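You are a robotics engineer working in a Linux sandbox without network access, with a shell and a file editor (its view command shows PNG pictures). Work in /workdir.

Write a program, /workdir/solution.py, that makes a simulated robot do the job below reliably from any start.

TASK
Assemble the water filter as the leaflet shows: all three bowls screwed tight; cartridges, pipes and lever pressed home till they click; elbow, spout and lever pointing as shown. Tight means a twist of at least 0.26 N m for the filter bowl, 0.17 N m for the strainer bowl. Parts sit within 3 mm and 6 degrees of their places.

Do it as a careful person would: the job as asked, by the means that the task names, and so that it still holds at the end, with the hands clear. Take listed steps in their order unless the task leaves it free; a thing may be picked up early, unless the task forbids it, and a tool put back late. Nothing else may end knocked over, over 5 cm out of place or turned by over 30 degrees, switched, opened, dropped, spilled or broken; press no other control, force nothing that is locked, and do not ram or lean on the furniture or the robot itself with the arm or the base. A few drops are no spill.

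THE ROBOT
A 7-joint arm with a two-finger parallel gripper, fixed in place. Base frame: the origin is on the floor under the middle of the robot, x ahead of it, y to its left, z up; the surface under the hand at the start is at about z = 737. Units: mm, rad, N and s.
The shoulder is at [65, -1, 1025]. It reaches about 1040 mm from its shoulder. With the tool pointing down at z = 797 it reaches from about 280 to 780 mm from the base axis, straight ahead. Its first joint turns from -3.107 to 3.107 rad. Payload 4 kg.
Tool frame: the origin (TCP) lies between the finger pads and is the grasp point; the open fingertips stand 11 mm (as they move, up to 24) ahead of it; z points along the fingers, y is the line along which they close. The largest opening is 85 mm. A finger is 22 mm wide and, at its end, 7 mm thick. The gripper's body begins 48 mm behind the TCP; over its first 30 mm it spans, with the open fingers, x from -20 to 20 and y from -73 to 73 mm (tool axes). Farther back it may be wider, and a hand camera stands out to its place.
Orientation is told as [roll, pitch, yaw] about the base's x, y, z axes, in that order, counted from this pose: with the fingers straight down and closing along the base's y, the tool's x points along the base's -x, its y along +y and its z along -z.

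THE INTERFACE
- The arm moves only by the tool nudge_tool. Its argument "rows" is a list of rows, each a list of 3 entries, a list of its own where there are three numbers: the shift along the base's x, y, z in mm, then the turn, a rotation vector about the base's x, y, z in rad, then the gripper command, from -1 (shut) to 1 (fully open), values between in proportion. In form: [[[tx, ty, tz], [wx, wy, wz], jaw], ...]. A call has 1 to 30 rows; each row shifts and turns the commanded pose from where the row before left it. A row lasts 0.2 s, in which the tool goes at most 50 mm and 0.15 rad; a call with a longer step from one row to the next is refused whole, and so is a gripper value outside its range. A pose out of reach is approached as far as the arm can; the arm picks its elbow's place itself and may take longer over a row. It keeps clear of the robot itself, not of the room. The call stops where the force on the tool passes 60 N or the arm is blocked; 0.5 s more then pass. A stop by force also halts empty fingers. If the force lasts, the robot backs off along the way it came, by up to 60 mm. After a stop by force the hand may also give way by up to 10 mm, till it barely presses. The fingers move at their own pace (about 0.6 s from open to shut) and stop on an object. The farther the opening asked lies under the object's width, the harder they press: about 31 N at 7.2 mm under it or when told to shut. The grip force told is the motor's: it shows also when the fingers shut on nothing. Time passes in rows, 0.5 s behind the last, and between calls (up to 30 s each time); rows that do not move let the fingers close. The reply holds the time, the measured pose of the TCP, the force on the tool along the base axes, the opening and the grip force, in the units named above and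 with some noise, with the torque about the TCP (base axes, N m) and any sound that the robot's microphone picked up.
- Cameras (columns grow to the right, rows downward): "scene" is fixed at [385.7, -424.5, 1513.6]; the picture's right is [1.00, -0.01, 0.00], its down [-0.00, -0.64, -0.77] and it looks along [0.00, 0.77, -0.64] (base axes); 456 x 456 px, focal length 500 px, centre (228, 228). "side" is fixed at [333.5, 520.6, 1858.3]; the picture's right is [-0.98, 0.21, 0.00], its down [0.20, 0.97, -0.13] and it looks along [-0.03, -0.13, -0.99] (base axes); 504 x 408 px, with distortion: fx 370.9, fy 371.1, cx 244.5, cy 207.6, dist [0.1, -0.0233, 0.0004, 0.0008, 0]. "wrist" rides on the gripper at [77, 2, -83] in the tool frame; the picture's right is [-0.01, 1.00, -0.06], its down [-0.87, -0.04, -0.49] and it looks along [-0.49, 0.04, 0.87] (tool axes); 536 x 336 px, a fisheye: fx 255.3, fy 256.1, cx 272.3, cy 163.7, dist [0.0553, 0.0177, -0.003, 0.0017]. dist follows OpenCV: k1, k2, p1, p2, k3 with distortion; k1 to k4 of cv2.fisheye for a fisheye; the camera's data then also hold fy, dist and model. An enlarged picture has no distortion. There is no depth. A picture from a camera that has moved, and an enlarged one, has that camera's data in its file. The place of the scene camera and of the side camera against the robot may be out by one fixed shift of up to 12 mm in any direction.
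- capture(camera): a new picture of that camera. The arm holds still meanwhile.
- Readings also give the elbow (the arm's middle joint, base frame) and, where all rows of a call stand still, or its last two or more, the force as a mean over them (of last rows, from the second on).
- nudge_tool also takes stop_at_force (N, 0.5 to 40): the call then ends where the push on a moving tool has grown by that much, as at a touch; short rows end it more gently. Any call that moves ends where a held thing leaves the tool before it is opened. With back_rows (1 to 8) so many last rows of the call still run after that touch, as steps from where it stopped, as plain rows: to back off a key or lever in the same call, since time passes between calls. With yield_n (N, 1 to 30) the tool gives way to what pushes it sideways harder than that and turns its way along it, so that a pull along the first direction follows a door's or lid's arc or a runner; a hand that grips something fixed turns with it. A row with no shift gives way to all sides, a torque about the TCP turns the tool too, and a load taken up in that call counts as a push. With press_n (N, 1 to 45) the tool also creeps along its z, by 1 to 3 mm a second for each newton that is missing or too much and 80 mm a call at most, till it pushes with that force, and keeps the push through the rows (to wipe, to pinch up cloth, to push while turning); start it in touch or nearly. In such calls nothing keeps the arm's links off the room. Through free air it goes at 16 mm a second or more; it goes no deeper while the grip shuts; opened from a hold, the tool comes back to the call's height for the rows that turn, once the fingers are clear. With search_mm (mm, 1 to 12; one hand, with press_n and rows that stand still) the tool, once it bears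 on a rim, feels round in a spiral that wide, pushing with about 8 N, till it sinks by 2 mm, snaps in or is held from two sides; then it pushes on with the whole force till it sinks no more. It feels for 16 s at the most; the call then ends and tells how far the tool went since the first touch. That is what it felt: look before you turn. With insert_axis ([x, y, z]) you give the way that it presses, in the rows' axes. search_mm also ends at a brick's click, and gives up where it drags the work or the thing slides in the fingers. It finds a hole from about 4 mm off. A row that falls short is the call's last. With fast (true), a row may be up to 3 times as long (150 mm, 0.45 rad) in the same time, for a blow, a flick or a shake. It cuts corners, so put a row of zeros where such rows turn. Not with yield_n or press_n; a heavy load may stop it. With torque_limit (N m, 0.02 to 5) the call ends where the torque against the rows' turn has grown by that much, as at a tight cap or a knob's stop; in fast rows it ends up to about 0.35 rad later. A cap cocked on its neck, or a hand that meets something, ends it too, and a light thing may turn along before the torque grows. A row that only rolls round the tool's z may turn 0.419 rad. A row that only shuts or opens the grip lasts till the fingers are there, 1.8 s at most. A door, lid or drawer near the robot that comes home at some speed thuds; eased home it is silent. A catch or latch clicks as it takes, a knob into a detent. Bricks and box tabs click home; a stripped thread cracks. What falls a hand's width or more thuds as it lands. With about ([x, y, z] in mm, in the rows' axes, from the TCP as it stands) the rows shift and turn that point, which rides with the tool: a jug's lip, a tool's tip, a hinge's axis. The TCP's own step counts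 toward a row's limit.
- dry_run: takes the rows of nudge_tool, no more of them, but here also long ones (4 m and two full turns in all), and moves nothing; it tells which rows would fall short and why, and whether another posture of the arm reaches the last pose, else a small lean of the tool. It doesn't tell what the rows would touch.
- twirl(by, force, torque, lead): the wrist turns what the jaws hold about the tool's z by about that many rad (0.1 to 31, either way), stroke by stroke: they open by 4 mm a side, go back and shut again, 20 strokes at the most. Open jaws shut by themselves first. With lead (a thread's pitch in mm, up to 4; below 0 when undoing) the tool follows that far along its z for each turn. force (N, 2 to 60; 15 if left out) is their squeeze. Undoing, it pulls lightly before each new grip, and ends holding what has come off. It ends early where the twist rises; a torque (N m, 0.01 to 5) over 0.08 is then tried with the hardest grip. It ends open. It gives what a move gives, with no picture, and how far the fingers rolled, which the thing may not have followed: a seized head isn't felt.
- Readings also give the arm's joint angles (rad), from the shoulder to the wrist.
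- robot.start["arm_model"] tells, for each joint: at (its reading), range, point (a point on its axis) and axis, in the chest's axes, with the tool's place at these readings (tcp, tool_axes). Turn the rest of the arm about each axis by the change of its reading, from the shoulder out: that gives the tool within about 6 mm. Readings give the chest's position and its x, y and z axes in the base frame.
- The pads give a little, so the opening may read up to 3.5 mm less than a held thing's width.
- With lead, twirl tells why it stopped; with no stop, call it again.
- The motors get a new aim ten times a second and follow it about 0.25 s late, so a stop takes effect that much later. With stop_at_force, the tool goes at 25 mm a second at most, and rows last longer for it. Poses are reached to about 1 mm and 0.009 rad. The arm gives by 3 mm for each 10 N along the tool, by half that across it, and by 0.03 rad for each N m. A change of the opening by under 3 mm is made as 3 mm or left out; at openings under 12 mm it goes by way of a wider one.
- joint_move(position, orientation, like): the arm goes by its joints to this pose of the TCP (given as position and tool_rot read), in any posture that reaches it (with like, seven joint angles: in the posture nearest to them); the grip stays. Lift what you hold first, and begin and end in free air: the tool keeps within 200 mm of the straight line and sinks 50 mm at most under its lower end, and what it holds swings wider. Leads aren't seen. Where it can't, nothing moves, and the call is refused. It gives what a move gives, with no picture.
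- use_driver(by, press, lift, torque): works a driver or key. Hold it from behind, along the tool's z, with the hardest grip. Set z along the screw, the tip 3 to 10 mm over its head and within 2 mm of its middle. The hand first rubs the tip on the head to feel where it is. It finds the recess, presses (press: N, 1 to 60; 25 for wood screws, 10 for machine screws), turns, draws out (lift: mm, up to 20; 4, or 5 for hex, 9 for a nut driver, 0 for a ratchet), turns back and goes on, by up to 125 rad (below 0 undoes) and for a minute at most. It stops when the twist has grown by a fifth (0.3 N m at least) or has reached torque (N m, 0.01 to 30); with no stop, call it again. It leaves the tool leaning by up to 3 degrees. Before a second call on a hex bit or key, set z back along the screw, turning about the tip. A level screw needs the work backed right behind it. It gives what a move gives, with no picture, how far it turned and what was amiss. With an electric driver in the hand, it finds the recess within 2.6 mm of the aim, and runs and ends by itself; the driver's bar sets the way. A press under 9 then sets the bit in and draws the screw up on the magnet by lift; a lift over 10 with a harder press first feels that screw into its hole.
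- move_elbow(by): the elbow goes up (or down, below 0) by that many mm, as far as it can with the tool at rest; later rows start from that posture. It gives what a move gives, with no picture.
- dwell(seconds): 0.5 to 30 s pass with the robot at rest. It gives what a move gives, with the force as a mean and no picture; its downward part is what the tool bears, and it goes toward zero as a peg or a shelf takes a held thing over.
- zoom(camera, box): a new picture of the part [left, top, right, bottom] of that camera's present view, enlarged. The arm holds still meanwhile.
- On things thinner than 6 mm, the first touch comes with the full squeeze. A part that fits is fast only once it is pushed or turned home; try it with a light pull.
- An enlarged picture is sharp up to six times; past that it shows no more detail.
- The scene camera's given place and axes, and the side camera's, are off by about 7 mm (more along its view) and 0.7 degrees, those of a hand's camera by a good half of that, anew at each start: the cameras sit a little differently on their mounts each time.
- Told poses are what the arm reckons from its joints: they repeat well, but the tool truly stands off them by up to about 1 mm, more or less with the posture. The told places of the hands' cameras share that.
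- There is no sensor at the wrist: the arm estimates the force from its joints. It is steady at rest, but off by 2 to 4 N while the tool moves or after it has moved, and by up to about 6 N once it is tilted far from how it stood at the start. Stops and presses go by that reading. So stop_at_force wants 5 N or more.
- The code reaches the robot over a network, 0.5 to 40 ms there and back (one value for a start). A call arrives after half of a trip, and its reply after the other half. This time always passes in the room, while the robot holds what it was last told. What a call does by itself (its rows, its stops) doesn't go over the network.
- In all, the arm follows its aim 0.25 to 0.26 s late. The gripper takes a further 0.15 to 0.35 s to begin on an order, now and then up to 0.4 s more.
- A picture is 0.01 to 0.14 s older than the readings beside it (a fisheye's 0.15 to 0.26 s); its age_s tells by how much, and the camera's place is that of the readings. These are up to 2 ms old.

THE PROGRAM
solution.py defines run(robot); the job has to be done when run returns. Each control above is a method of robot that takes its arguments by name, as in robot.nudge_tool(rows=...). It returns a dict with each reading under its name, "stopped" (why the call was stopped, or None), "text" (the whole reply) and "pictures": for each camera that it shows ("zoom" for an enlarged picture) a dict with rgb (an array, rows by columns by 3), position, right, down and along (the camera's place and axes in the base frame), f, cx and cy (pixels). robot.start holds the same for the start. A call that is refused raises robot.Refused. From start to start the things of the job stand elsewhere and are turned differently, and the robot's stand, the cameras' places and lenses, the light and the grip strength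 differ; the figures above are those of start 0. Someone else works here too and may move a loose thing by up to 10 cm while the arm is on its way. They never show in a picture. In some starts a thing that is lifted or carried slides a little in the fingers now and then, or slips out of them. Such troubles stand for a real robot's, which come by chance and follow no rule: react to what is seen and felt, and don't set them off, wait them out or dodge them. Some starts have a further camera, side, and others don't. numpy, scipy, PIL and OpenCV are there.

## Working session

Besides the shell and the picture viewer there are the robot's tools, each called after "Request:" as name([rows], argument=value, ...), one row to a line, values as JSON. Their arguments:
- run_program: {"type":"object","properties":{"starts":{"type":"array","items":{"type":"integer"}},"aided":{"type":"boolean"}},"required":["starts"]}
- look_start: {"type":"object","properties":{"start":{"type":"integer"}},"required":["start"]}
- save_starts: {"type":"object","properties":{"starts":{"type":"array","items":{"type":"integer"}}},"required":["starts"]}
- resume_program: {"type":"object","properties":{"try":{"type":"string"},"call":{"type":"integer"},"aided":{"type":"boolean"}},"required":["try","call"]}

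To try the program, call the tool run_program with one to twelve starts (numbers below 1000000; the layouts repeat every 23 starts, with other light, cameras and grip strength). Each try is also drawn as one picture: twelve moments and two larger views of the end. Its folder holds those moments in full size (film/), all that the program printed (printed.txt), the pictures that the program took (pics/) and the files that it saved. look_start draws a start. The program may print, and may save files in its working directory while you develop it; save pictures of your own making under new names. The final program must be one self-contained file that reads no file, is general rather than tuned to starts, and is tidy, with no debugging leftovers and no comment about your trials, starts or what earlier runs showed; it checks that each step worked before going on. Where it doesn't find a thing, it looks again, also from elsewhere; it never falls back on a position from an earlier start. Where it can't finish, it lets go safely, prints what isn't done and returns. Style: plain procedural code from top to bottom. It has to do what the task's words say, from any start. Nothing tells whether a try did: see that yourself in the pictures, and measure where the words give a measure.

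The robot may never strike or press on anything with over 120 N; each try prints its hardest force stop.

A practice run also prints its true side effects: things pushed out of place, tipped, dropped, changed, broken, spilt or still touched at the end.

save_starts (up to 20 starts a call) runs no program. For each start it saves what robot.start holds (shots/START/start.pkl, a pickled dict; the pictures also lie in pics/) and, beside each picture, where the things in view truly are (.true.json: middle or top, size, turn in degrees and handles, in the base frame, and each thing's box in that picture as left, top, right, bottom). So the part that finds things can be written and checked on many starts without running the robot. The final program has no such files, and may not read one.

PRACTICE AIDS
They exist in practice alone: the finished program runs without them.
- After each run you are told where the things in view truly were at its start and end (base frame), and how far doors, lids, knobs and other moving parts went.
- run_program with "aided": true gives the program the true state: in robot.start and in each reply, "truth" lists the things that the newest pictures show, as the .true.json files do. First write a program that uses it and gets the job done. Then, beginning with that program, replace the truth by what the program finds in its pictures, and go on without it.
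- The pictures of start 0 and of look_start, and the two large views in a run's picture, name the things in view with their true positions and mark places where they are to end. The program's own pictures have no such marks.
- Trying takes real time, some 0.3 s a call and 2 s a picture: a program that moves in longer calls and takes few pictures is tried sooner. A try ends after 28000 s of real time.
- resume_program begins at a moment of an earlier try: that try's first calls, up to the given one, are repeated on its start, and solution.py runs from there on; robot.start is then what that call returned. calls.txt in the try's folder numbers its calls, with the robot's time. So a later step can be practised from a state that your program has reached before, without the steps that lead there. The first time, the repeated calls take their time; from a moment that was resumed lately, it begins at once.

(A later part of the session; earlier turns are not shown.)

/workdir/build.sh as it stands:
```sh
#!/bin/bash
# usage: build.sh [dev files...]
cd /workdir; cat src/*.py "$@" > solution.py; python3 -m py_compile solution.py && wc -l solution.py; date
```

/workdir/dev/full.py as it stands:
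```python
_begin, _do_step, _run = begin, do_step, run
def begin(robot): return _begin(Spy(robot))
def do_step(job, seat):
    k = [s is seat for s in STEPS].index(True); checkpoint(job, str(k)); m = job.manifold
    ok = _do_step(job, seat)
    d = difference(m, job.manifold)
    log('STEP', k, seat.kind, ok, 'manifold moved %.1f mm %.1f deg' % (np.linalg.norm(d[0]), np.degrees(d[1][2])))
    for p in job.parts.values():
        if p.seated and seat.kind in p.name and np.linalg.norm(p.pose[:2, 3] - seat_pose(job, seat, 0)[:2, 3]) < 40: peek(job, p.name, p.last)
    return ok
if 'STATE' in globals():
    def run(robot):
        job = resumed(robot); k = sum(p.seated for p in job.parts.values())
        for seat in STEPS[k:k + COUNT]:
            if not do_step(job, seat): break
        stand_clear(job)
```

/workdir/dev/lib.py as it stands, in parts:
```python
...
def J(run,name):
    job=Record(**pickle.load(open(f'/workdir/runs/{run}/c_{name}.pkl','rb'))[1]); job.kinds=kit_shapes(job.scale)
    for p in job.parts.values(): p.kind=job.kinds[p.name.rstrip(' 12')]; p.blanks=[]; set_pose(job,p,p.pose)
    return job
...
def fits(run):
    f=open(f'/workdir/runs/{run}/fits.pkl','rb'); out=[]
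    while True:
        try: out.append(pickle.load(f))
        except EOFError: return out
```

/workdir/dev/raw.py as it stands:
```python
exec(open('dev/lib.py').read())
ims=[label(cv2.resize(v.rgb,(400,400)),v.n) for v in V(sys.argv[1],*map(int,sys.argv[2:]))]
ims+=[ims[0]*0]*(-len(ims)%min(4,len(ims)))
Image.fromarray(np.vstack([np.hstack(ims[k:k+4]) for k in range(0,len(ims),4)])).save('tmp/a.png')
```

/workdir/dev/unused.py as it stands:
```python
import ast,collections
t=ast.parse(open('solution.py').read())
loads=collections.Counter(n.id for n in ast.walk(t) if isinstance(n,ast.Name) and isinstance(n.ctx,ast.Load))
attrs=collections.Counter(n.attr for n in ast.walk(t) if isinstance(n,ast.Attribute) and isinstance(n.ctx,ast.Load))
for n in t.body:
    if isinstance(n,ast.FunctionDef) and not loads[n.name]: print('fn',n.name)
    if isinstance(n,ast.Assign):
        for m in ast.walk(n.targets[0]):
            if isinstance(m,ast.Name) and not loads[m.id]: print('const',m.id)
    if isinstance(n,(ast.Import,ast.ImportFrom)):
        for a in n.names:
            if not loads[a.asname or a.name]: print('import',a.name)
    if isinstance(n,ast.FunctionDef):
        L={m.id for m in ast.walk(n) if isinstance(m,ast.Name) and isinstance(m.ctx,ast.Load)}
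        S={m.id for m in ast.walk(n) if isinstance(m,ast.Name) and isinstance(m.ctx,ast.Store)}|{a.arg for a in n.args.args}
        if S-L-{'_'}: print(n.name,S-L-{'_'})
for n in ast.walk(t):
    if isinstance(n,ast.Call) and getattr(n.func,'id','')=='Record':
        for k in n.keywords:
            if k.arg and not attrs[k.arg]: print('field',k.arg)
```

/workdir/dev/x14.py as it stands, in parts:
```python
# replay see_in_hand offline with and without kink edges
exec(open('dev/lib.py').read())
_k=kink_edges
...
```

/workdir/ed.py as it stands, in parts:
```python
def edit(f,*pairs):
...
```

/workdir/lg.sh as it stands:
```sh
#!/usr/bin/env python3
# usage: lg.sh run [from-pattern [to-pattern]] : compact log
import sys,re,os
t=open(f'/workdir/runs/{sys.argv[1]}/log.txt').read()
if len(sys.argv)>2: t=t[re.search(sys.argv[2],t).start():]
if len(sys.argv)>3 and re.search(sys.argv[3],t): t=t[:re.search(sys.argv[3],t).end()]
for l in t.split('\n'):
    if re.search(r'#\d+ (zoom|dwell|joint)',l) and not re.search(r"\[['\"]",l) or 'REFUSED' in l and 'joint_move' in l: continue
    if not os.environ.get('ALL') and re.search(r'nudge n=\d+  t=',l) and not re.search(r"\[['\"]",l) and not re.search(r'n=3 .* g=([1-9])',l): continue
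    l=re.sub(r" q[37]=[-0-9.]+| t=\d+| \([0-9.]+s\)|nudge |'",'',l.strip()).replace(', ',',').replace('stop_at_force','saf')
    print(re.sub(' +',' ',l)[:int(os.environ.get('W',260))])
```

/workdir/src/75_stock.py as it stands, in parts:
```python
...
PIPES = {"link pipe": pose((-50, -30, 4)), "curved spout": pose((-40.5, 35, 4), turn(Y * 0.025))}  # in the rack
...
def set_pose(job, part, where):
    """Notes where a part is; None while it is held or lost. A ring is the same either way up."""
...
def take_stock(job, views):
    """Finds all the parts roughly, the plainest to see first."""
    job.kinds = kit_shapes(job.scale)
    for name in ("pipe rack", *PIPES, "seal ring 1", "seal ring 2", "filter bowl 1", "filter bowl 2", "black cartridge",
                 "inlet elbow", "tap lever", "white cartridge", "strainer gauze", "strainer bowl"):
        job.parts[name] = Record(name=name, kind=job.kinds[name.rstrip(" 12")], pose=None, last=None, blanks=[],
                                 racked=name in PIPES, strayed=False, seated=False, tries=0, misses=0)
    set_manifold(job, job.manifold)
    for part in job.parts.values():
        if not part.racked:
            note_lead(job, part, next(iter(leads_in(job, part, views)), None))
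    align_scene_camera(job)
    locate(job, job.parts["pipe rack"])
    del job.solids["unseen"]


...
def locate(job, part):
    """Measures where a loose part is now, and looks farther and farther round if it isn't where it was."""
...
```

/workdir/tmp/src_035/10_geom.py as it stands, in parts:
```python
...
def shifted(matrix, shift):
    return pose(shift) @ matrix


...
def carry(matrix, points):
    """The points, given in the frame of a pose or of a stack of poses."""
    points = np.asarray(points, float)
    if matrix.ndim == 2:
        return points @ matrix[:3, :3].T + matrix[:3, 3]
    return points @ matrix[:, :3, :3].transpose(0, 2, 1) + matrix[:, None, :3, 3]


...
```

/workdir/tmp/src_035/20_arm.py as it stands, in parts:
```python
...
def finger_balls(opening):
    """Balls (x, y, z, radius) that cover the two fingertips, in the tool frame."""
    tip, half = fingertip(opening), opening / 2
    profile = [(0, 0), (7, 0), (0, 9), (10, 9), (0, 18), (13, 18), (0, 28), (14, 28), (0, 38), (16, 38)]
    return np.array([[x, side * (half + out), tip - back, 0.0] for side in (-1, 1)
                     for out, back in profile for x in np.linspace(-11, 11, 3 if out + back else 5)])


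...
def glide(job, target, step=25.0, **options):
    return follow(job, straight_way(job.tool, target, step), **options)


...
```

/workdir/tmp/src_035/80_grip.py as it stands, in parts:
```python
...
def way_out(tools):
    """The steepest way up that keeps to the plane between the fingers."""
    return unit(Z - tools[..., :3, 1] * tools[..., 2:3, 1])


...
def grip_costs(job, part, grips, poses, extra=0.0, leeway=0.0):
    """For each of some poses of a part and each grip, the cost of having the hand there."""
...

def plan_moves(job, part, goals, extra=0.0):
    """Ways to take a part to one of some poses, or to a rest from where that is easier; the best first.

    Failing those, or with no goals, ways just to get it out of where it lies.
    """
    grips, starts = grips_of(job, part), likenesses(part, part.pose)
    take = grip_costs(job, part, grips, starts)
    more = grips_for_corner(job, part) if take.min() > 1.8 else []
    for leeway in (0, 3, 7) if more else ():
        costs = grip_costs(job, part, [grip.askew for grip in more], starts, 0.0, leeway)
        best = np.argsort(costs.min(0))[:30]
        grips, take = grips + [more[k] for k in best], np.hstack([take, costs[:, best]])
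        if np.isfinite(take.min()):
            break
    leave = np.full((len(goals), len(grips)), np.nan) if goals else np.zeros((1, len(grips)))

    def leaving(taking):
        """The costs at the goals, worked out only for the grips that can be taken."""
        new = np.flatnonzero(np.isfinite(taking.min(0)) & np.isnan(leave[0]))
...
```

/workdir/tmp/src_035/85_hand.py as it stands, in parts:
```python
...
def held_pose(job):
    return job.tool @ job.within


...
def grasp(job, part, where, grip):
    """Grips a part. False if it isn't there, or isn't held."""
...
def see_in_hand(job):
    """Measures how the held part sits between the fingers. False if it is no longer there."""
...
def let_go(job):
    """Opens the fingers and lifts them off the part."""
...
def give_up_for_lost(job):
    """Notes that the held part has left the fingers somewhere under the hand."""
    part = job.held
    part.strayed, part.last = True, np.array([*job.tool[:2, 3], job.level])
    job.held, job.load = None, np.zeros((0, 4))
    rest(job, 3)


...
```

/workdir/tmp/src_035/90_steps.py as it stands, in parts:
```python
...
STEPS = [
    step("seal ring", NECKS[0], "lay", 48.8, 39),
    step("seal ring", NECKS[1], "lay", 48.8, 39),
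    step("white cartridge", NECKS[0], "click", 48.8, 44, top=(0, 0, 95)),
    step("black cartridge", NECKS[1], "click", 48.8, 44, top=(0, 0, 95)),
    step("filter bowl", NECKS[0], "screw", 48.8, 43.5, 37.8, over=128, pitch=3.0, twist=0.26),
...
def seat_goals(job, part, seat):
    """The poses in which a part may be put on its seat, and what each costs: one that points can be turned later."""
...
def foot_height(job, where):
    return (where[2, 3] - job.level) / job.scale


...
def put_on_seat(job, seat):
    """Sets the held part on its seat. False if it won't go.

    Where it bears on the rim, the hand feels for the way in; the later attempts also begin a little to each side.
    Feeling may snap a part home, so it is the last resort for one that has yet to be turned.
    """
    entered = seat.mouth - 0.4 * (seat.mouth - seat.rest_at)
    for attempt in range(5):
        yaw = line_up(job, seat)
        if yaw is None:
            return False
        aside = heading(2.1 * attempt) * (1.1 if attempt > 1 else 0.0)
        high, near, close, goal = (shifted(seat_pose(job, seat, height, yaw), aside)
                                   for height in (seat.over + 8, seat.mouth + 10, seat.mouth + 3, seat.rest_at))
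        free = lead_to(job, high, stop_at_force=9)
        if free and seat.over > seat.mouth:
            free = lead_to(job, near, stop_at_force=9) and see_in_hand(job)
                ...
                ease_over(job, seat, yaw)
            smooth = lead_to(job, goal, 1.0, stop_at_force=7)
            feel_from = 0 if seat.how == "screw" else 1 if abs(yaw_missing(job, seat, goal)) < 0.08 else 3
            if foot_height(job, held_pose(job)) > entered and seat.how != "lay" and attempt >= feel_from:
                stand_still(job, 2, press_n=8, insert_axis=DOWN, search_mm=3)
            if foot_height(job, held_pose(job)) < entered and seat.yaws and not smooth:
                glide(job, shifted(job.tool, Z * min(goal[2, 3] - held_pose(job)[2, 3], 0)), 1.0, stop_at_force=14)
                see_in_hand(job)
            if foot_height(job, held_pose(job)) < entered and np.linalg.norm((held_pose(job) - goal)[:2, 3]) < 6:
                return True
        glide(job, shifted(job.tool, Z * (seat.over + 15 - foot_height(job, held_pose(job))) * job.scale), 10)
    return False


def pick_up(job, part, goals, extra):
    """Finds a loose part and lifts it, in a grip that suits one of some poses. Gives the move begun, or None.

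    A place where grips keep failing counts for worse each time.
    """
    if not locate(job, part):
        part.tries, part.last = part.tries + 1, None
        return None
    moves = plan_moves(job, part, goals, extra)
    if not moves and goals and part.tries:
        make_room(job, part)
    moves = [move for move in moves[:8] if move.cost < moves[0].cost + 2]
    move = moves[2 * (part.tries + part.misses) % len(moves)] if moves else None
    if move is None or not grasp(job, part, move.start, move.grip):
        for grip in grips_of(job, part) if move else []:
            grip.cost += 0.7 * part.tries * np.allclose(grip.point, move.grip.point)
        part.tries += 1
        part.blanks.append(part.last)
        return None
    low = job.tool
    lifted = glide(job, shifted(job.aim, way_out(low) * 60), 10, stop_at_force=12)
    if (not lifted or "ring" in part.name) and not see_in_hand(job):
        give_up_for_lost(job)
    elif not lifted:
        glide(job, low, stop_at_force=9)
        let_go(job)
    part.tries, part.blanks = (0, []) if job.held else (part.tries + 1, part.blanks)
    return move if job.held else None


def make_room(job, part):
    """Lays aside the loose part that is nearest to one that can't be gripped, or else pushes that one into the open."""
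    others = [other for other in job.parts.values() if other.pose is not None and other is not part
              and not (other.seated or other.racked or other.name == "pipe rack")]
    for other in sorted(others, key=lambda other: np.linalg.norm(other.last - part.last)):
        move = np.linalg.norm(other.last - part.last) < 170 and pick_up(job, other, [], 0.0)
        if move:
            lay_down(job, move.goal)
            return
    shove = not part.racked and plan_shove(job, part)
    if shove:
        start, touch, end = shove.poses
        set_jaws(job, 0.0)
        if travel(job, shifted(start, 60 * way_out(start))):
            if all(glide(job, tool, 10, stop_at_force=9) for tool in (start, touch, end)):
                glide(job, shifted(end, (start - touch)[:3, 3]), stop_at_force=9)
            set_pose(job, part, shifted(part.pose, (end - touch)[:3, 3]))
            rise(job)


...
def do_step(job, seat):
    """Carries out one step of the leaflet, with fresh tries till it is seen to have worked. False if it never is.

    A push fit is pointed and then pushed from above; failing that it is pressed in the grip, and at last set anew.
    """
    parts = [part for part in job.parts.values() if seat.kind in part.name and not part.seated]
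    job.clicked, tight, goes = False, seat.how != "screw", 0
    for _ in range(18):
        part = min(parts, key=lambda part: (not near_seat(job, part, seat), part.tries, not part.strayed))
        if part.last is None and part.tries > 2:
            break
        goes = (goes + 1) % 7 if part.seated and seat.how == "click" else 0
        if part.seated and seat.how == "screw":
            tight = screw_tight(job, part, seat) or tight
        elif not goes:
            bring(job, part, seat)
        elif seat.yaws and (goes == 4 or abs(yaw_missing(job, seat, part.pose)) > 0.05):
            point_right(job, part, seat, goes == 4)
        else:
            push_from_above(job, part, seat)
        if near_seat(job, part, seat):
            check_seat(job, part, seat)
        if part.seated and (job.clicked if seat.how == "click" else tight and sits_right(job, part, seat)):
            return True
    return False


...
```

```bash
cd /workdir && for k in 8 11; do for d in runs/02[0157]_start* runs/03[35]_start*; do sed -n "/checkpoint $k /,/STEP $k /p" $d/log.txt | grep -a "> put_on_seat" | sed -E 's/.*(True|False) foot \[ *([-0-9.]+) +([-0-9.]+) +([-0-9.]+) *\].*/\4/'; done | sort -n | tr '\n' ' '; echo; done; W=150 ./lg.sh 035_start87 'checkpoint 1 ' 'STEP 1 ' | grep -v fit_any_way | head -30
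```

```text
33.9 34.2 35.8 35.9 35.9 35.9 35.9 36.1 36.1 36.1 36.1 36.1 36.2 36.3 36.3 36.3 36.3 36.4 36.4 36.5 36.5 36.5 36.5 36.5 36.6 36.6 36.6 36.6 36.6 36.7 36.7 36.7 36.7 36.7 36.8 36.8 36.8 36.8 36.9 36.9 36.9 36.9 36.9 36.9 37. 37. 37. 37. 37. 37. 37.1 37.1 37.1 37.2 37.2 37.3 37.3 37.4 37.4 37.4 37.4 37.4 37.5 37.5 37.6 37.8 37.9 38. 38.1 
34.2 35.4 35.6 35.8 35.9 35.9 36. 36.1 36.1 36.1 36.2 36.2 36.2 36.2 36.3 36.3 36.3 36.4 36.4 36.4 36.4 36.4 36.4 36.4 36.4 36.5 36.5 36.5 36.6 36.6 36.6 36.6 36.6 36.6 36.7 36.7 36.7 36.7 36.8 36.8 36.8 36.8 36.8 36.8 36.8 36.8 36.8 36.8 36.9 36.9 36.9 37. 37. 37. 37. 37.1 37.1 37.1 37.3 37.4 37.5 37.6 37.8 38. 38.6 41. 63.2 
checkpoint 1 493 real 2634
fit fit_near v[502,505,508] q=0.85 d=[-0.1 -0.4 1.2] rot=[-0.0,0.01,-0.01]
> plan_moves seal ring 1 [(1.8,tilt 0 w 53,True)] @508
fit reach_for v[512] q=0.84 d=[-0.4 0.1 0. ] rot=[-0.0,-0.0,0.0]
#513 n=5 {saf: 9} p=[475.4,252.7,788.9] F=[-1.8,-0.1,0.4] M=[-0.14,-0.21,0.3] w=62.1 g=0.0 
#515 n=6 {saf: 12} p=[476.1,252.8,849.8] F=[-1.6,-0.7,-0.1] M=[-0.08,-0.17,0.16] w=51.9 g=0.1 
fit see_in_hand v[517,518] q=0.39 d=[ 0.3 0.1 -0.1] rot=[0.0,0.01,-0.0]
fit see_in_hand v[517,518] q=0.41 d=[ 0.4 0. -0.2] rot=[0.01,0.02,-0.0]
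fit see_in_hand v[517,518] q=0.47 d=[ -7.8 4.7 -13. ] rot=[0.51,0.87,-0.01]
> see_in_hand False @518
> give_up_for_lost None @519
fit fit_near v[528,531,534] q=0.85 d=[-0.2 -0.1 1.4] rot=[-0.0,0.01,-0.01]
> plan_moves seal ring 1 [(1.7,tilt 0 w 53,True)] @534
fit reach_for v[538] q=0.85 d=[-0.3 0.1 0. ] rot=[-0.0,-0.0,0.0]
#539 n=5 {saf: 9} p=[475.7,252.6,790.6] F=[-1.7,-1.3,1.5] M=[-0.01,-0.12,0.32] w=62.1 g=0.0 
#541 n=6 {saf: 12} p=[476.0,253.3,850.7] F=[-1.8,-0.4,-1.4] M=[-0.08,-0.28,0.05] w=51.9 g=0.2 
fit see_in_hand v[543,544] q=0.39 d=[0.5 0.1 0.1] rot=[-0.0,-0.0,-0.0]
fit see_in_hand v[543,544] q=0.40 d=[0.5 0.1 0.1] rot=[-0.0,-0.0,-0.0]
fit see_in_hand v[543,544] q=0.46 d=[-8.8 5.2 -7.5] rot=[0.49,0.82,-0.01]
> see_in_hand False @544
> give_up_for_lost None @545
fit fit_near v[554,557,560] q=0.83 d=[-0. -0.2 1.4] rot=[0.0,0.02,-0.01]
> plan_moves seal ring 1 [(1.7,tilt 0 w 53,True)] @560
fit reach_for v[564] q=0.80 d=[ 0. -0.1 0. ] rot=[-0.0,-0.0,0.0]
#565 n=5 {saf: 9} p=[475.6,251.1,789.5] F=[-1.6,-0.2,2.2] M=[0.05,-0.08,0.33] w=62.1 g=0.1 
#567 n=6 {saf: 12} p=[475.9,251.6,850.0] F=[-2.2,-0.3,-1.2] M=[-0.05,-0.22,0.18] w=51.9 g=0.2 
fit see_in_hand v[569,570] q=0.37 d=[ 0.6 -0.1 0.2] rot=[0.0,0.0,-0.0]
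fit see_in_hand v[569,570] q=0.39 d=[ 0.7 -0.2 0.3] rot=[0.01,0.01,-0.0]
fit see_in_hand v[569,570] q=0.48 d=[ -7.7 4.6 -10.2] rot=[0.49,0.82,-0.01]
> see_in_hand False @570
```

```bash
cd /workdir && python dev/raw.py 035_start87 502 505 508 512 517 518 538 544; ALL=1 W=150 ./lg.sh 035_start87 'checkpoint 1 ' 'STEP 1 ' | grep -E "^#(514|540|566) "
```

```text
#514 n=3 p=[475.4,252.7,789.1] F=[-1.8,0.08,1.13] M=[-0.15,-0.27,0.26] w=51.9 g=0.2 
#540 n=3 p=[475.8,252.5,791.2] F=[-2.16,-1.44,1.71] M=[-0.08,-0.18,0.3] w=51.9 g=0.1 
#566 n=3 p=[475.5,251.1,789.6] F=[-1.74,-0.17,2.18] M=[0.02,-0.12,0.33] w=51.9 g=0.0 
```

View /workdir/tmp/a.png

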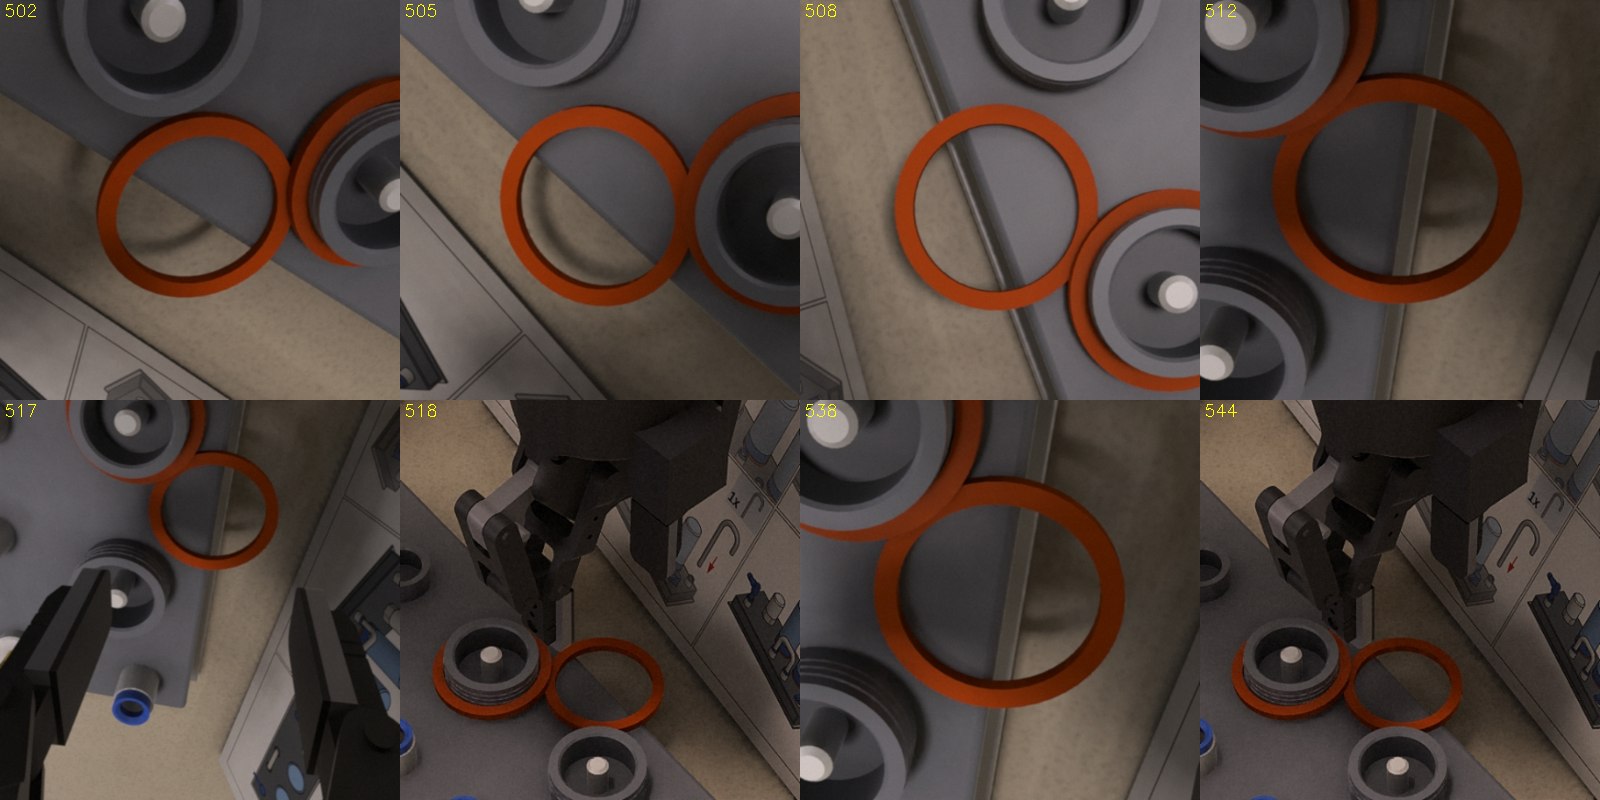

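```bash
cd /workdir && cat > tmp/e.py <<'E'
exec(open('ed.py').read())
edit('src/90_steps.py',
(("def pick_up(job, part, goals, extra):","def make_room("),'''def lift(job):
    """Lifts the part just gripped. It is let go again where it catches on something."""
    low = job.tool
    lifted = glide(job, shifted(job.aim, way_out(low) * 60), 10, stop_at_force=12)
    if (not lifted or "ring" in job.held.name) and not see_in_hand(job):
        give_up_for_lost(job)
    elif not lifted:
        glide(job, low, stop_at_force=9)
        let_go(job)


def pick_up(job, part, goals, extra):
    """Finds a loose part and lifts it, in a grip that suits one of some poses. Gives the move begun, or None."""
    if not locate(job, part):
        part.tries, part.last = part.tries + 1, None
        return None
    place, moves = part.last, plan_moves(job, part, goals, extra)
    if not moves and goals and part.tries:
        make_room(job, part)
    moves = [move for move in moves[:8] if move.cost < moves[0].cost + 2]
    move = moves[2 * (part.tries + part.misses) % len(moves)] if moves else None
    if move and grasp(job, part, move.start, move.grip):
        lift(job)
    if job.held:
        part.tries, part.blanks, part.fumbles = 0, [], []
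        return move
    part.tries += 1
    part.blanks.append(place)
    part.fumbles += [move.grip.point] if move else []
    return None


'''),
("""    entered = seat.mouth - 0.4 * (seat.mouth - seat.rest_at)
""","""    entered = seat.mouth - 0.4 * (seat.mouth - seat.rest_at)
    steady = seat.rest_at + 3 if seat.kind in PIPES else entered
"""),
("""held_pose(job)) < entered and np.linalg.norm(""","""held_pose(job)) < steady and np.linalg.norm("""),
("if part.last is None and part.tries > 2:","if part.tries > (2 if part.last is None else 8):"))
edit('src/80_grip.py',
("def plan_moves(job, part, goals, extra=0.0):",'''def doubts(part, grips):
    """What each grip costs more, because grips at the same point of the part have just failed."""
    return 0.25 * np.array([sum(np.allclose(grip.point, point) for point in part.fumbles) for grip in grips]) ** 2


def plan_moves(job, part, goals, extra=0.0):'''),
("    take = grip_costs(job, part, grips, starts)\n","    take = grip_costs(job, part, grips, starts) + doubts(part, grips)\n"),
("starts, 0.0, leeway)\n","starts, 0.0, leeway) + doubts(part, more)\n"))
edit('src/75_stock.py',
("racked=name in PIPES, strayed","fumbles=[], racked=name in PIPES, strayed"))
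edit('dev/lib.py',("p.blanks=[];","p.blanks=[]; p.fumbles=[];"))
E
python tmp/e.py; awk 'length>120' src/*.py; sed -n '/^def lift/,/^def make_room/p' src/90_steps.py | tail -8; grep -n "def lift\|[ (]lift[ ,=)]" src/*.py | head; grep -n "blanks" dev/harness.py; sed -n '/^def align_scene/,/^def taken/p' src/75_stock.py
cat > dev/x15.py <<'E'
exec(open('dev/lib.py').read())
run='035_start87'; job=J(run,1); part=job.parts['seal ring 1']
w=[f for f in fits(run) if f[0]=='fit_near' and f[1][0]==502][0][3]; set_pose(job,part,w); print(foot_height(job,w),job.scale)
for n in range(6):
    t=time.time(); moves=plan_moves(job,part,*seat_goals(job,part,STEPS[1]))
    moves = [move for move in moves[:8] if move.cost < moves[0].cost + 2]
    m=moves[2*n%len(moves)]; tool=m.start@m.grip.hold
    print(n,[round(x.cost,1) for x in moves],m.grip.width.round(),m.final,'tips',((carry(tool,finger_balls(m.grip.width)[:,:3])[:,2].min()-job.level)/job.scale).round(1),round(time.time()-t,1)); part.fumbles.append(m.grip.point)
E
python dev/x15.py | sed 's/np.float64//g'
```

```text
        return move
    part.tries += 1
    part.blanks.append(place)
    part.fumbles += [move.grip.point] if move else []
    return None


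def make_room(job, part):
src/90_steps.py:132:def lift(job):
def align_scene_camera(job):
    """Corrects the scene camera's pose, by the manifold as the hand's camera has measured it."""
    kind, told = job.kinds["manifold"], camera_pose(job.lenses["scene"])
    for places, radius, reach, doubt in (([0], 220, 45, 4), ([-80, 80], 100, 3, 6), ([-80, 80], 100, 0, 10)):
        views = [snap_from_afar(job, on_manifold(job, (x, 0, 45)), radius) for x in places]
        shifts = lattice((-reach, reach + 1, 1.5), (-reach, reach + 1, 1.5), (0, 1)) @ told[:3, :3].T
        where, share = fit_among(views, kind, [job.manifold], shifts, np.repeat([1, 0.0012], 3) * doubt,
                                 screens_for(job, "manifold"), told)
        job.corrections["scene"] = inverse(told) @ job.manifold @ inverse(where) @ views[0].pose
    job.scene_aligned = share > SEEN


def taken(job, part, where):
32.92148116494624 0.9518905989748693
0 [(1.8), (1.8), (2.3), (2.3), (3.8)] 53.0 True tips 33.5 5.3
1 [(2.0), (2.0), (2.6), (2.6), (4.0)] 53.0 True tips 32.5 5.2
2 [(2.8), (2.8), (3.3), (3.3), (4.8)] 53.0 True tips 28.9 6.7
3 [(4.0), (4.0), (4.6), (4.6), (5.8), (5.8), (5.8), (6.0)] 8.0 False tips 33.5 6.9
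4 [(4.0), (4.0), (4.6), (4.6), (6.0), (6.0), (6.0)] 53.0 True tips 33.5 6.9
5 [(5.8), (5.8), (6.0), (6.0), (6.1), (6.3), (6.3), (7.8)] 8.0 False tips 33.5 7.0
```

```bash
cd /workdir && ./build.sh && python dev/unused.py; ./build.sh dev/harness.py dev/full.py && rm -rf tmp/src_036 && cp -r src tmp/src_036; df -h /workdir | tail -1
```

```text
2256 solution.py
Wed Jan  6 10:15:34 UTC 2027
fn run
2361 solution.py
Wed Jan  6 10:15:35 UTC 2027
/dev/vda        252G   18G   64G  22% /
```

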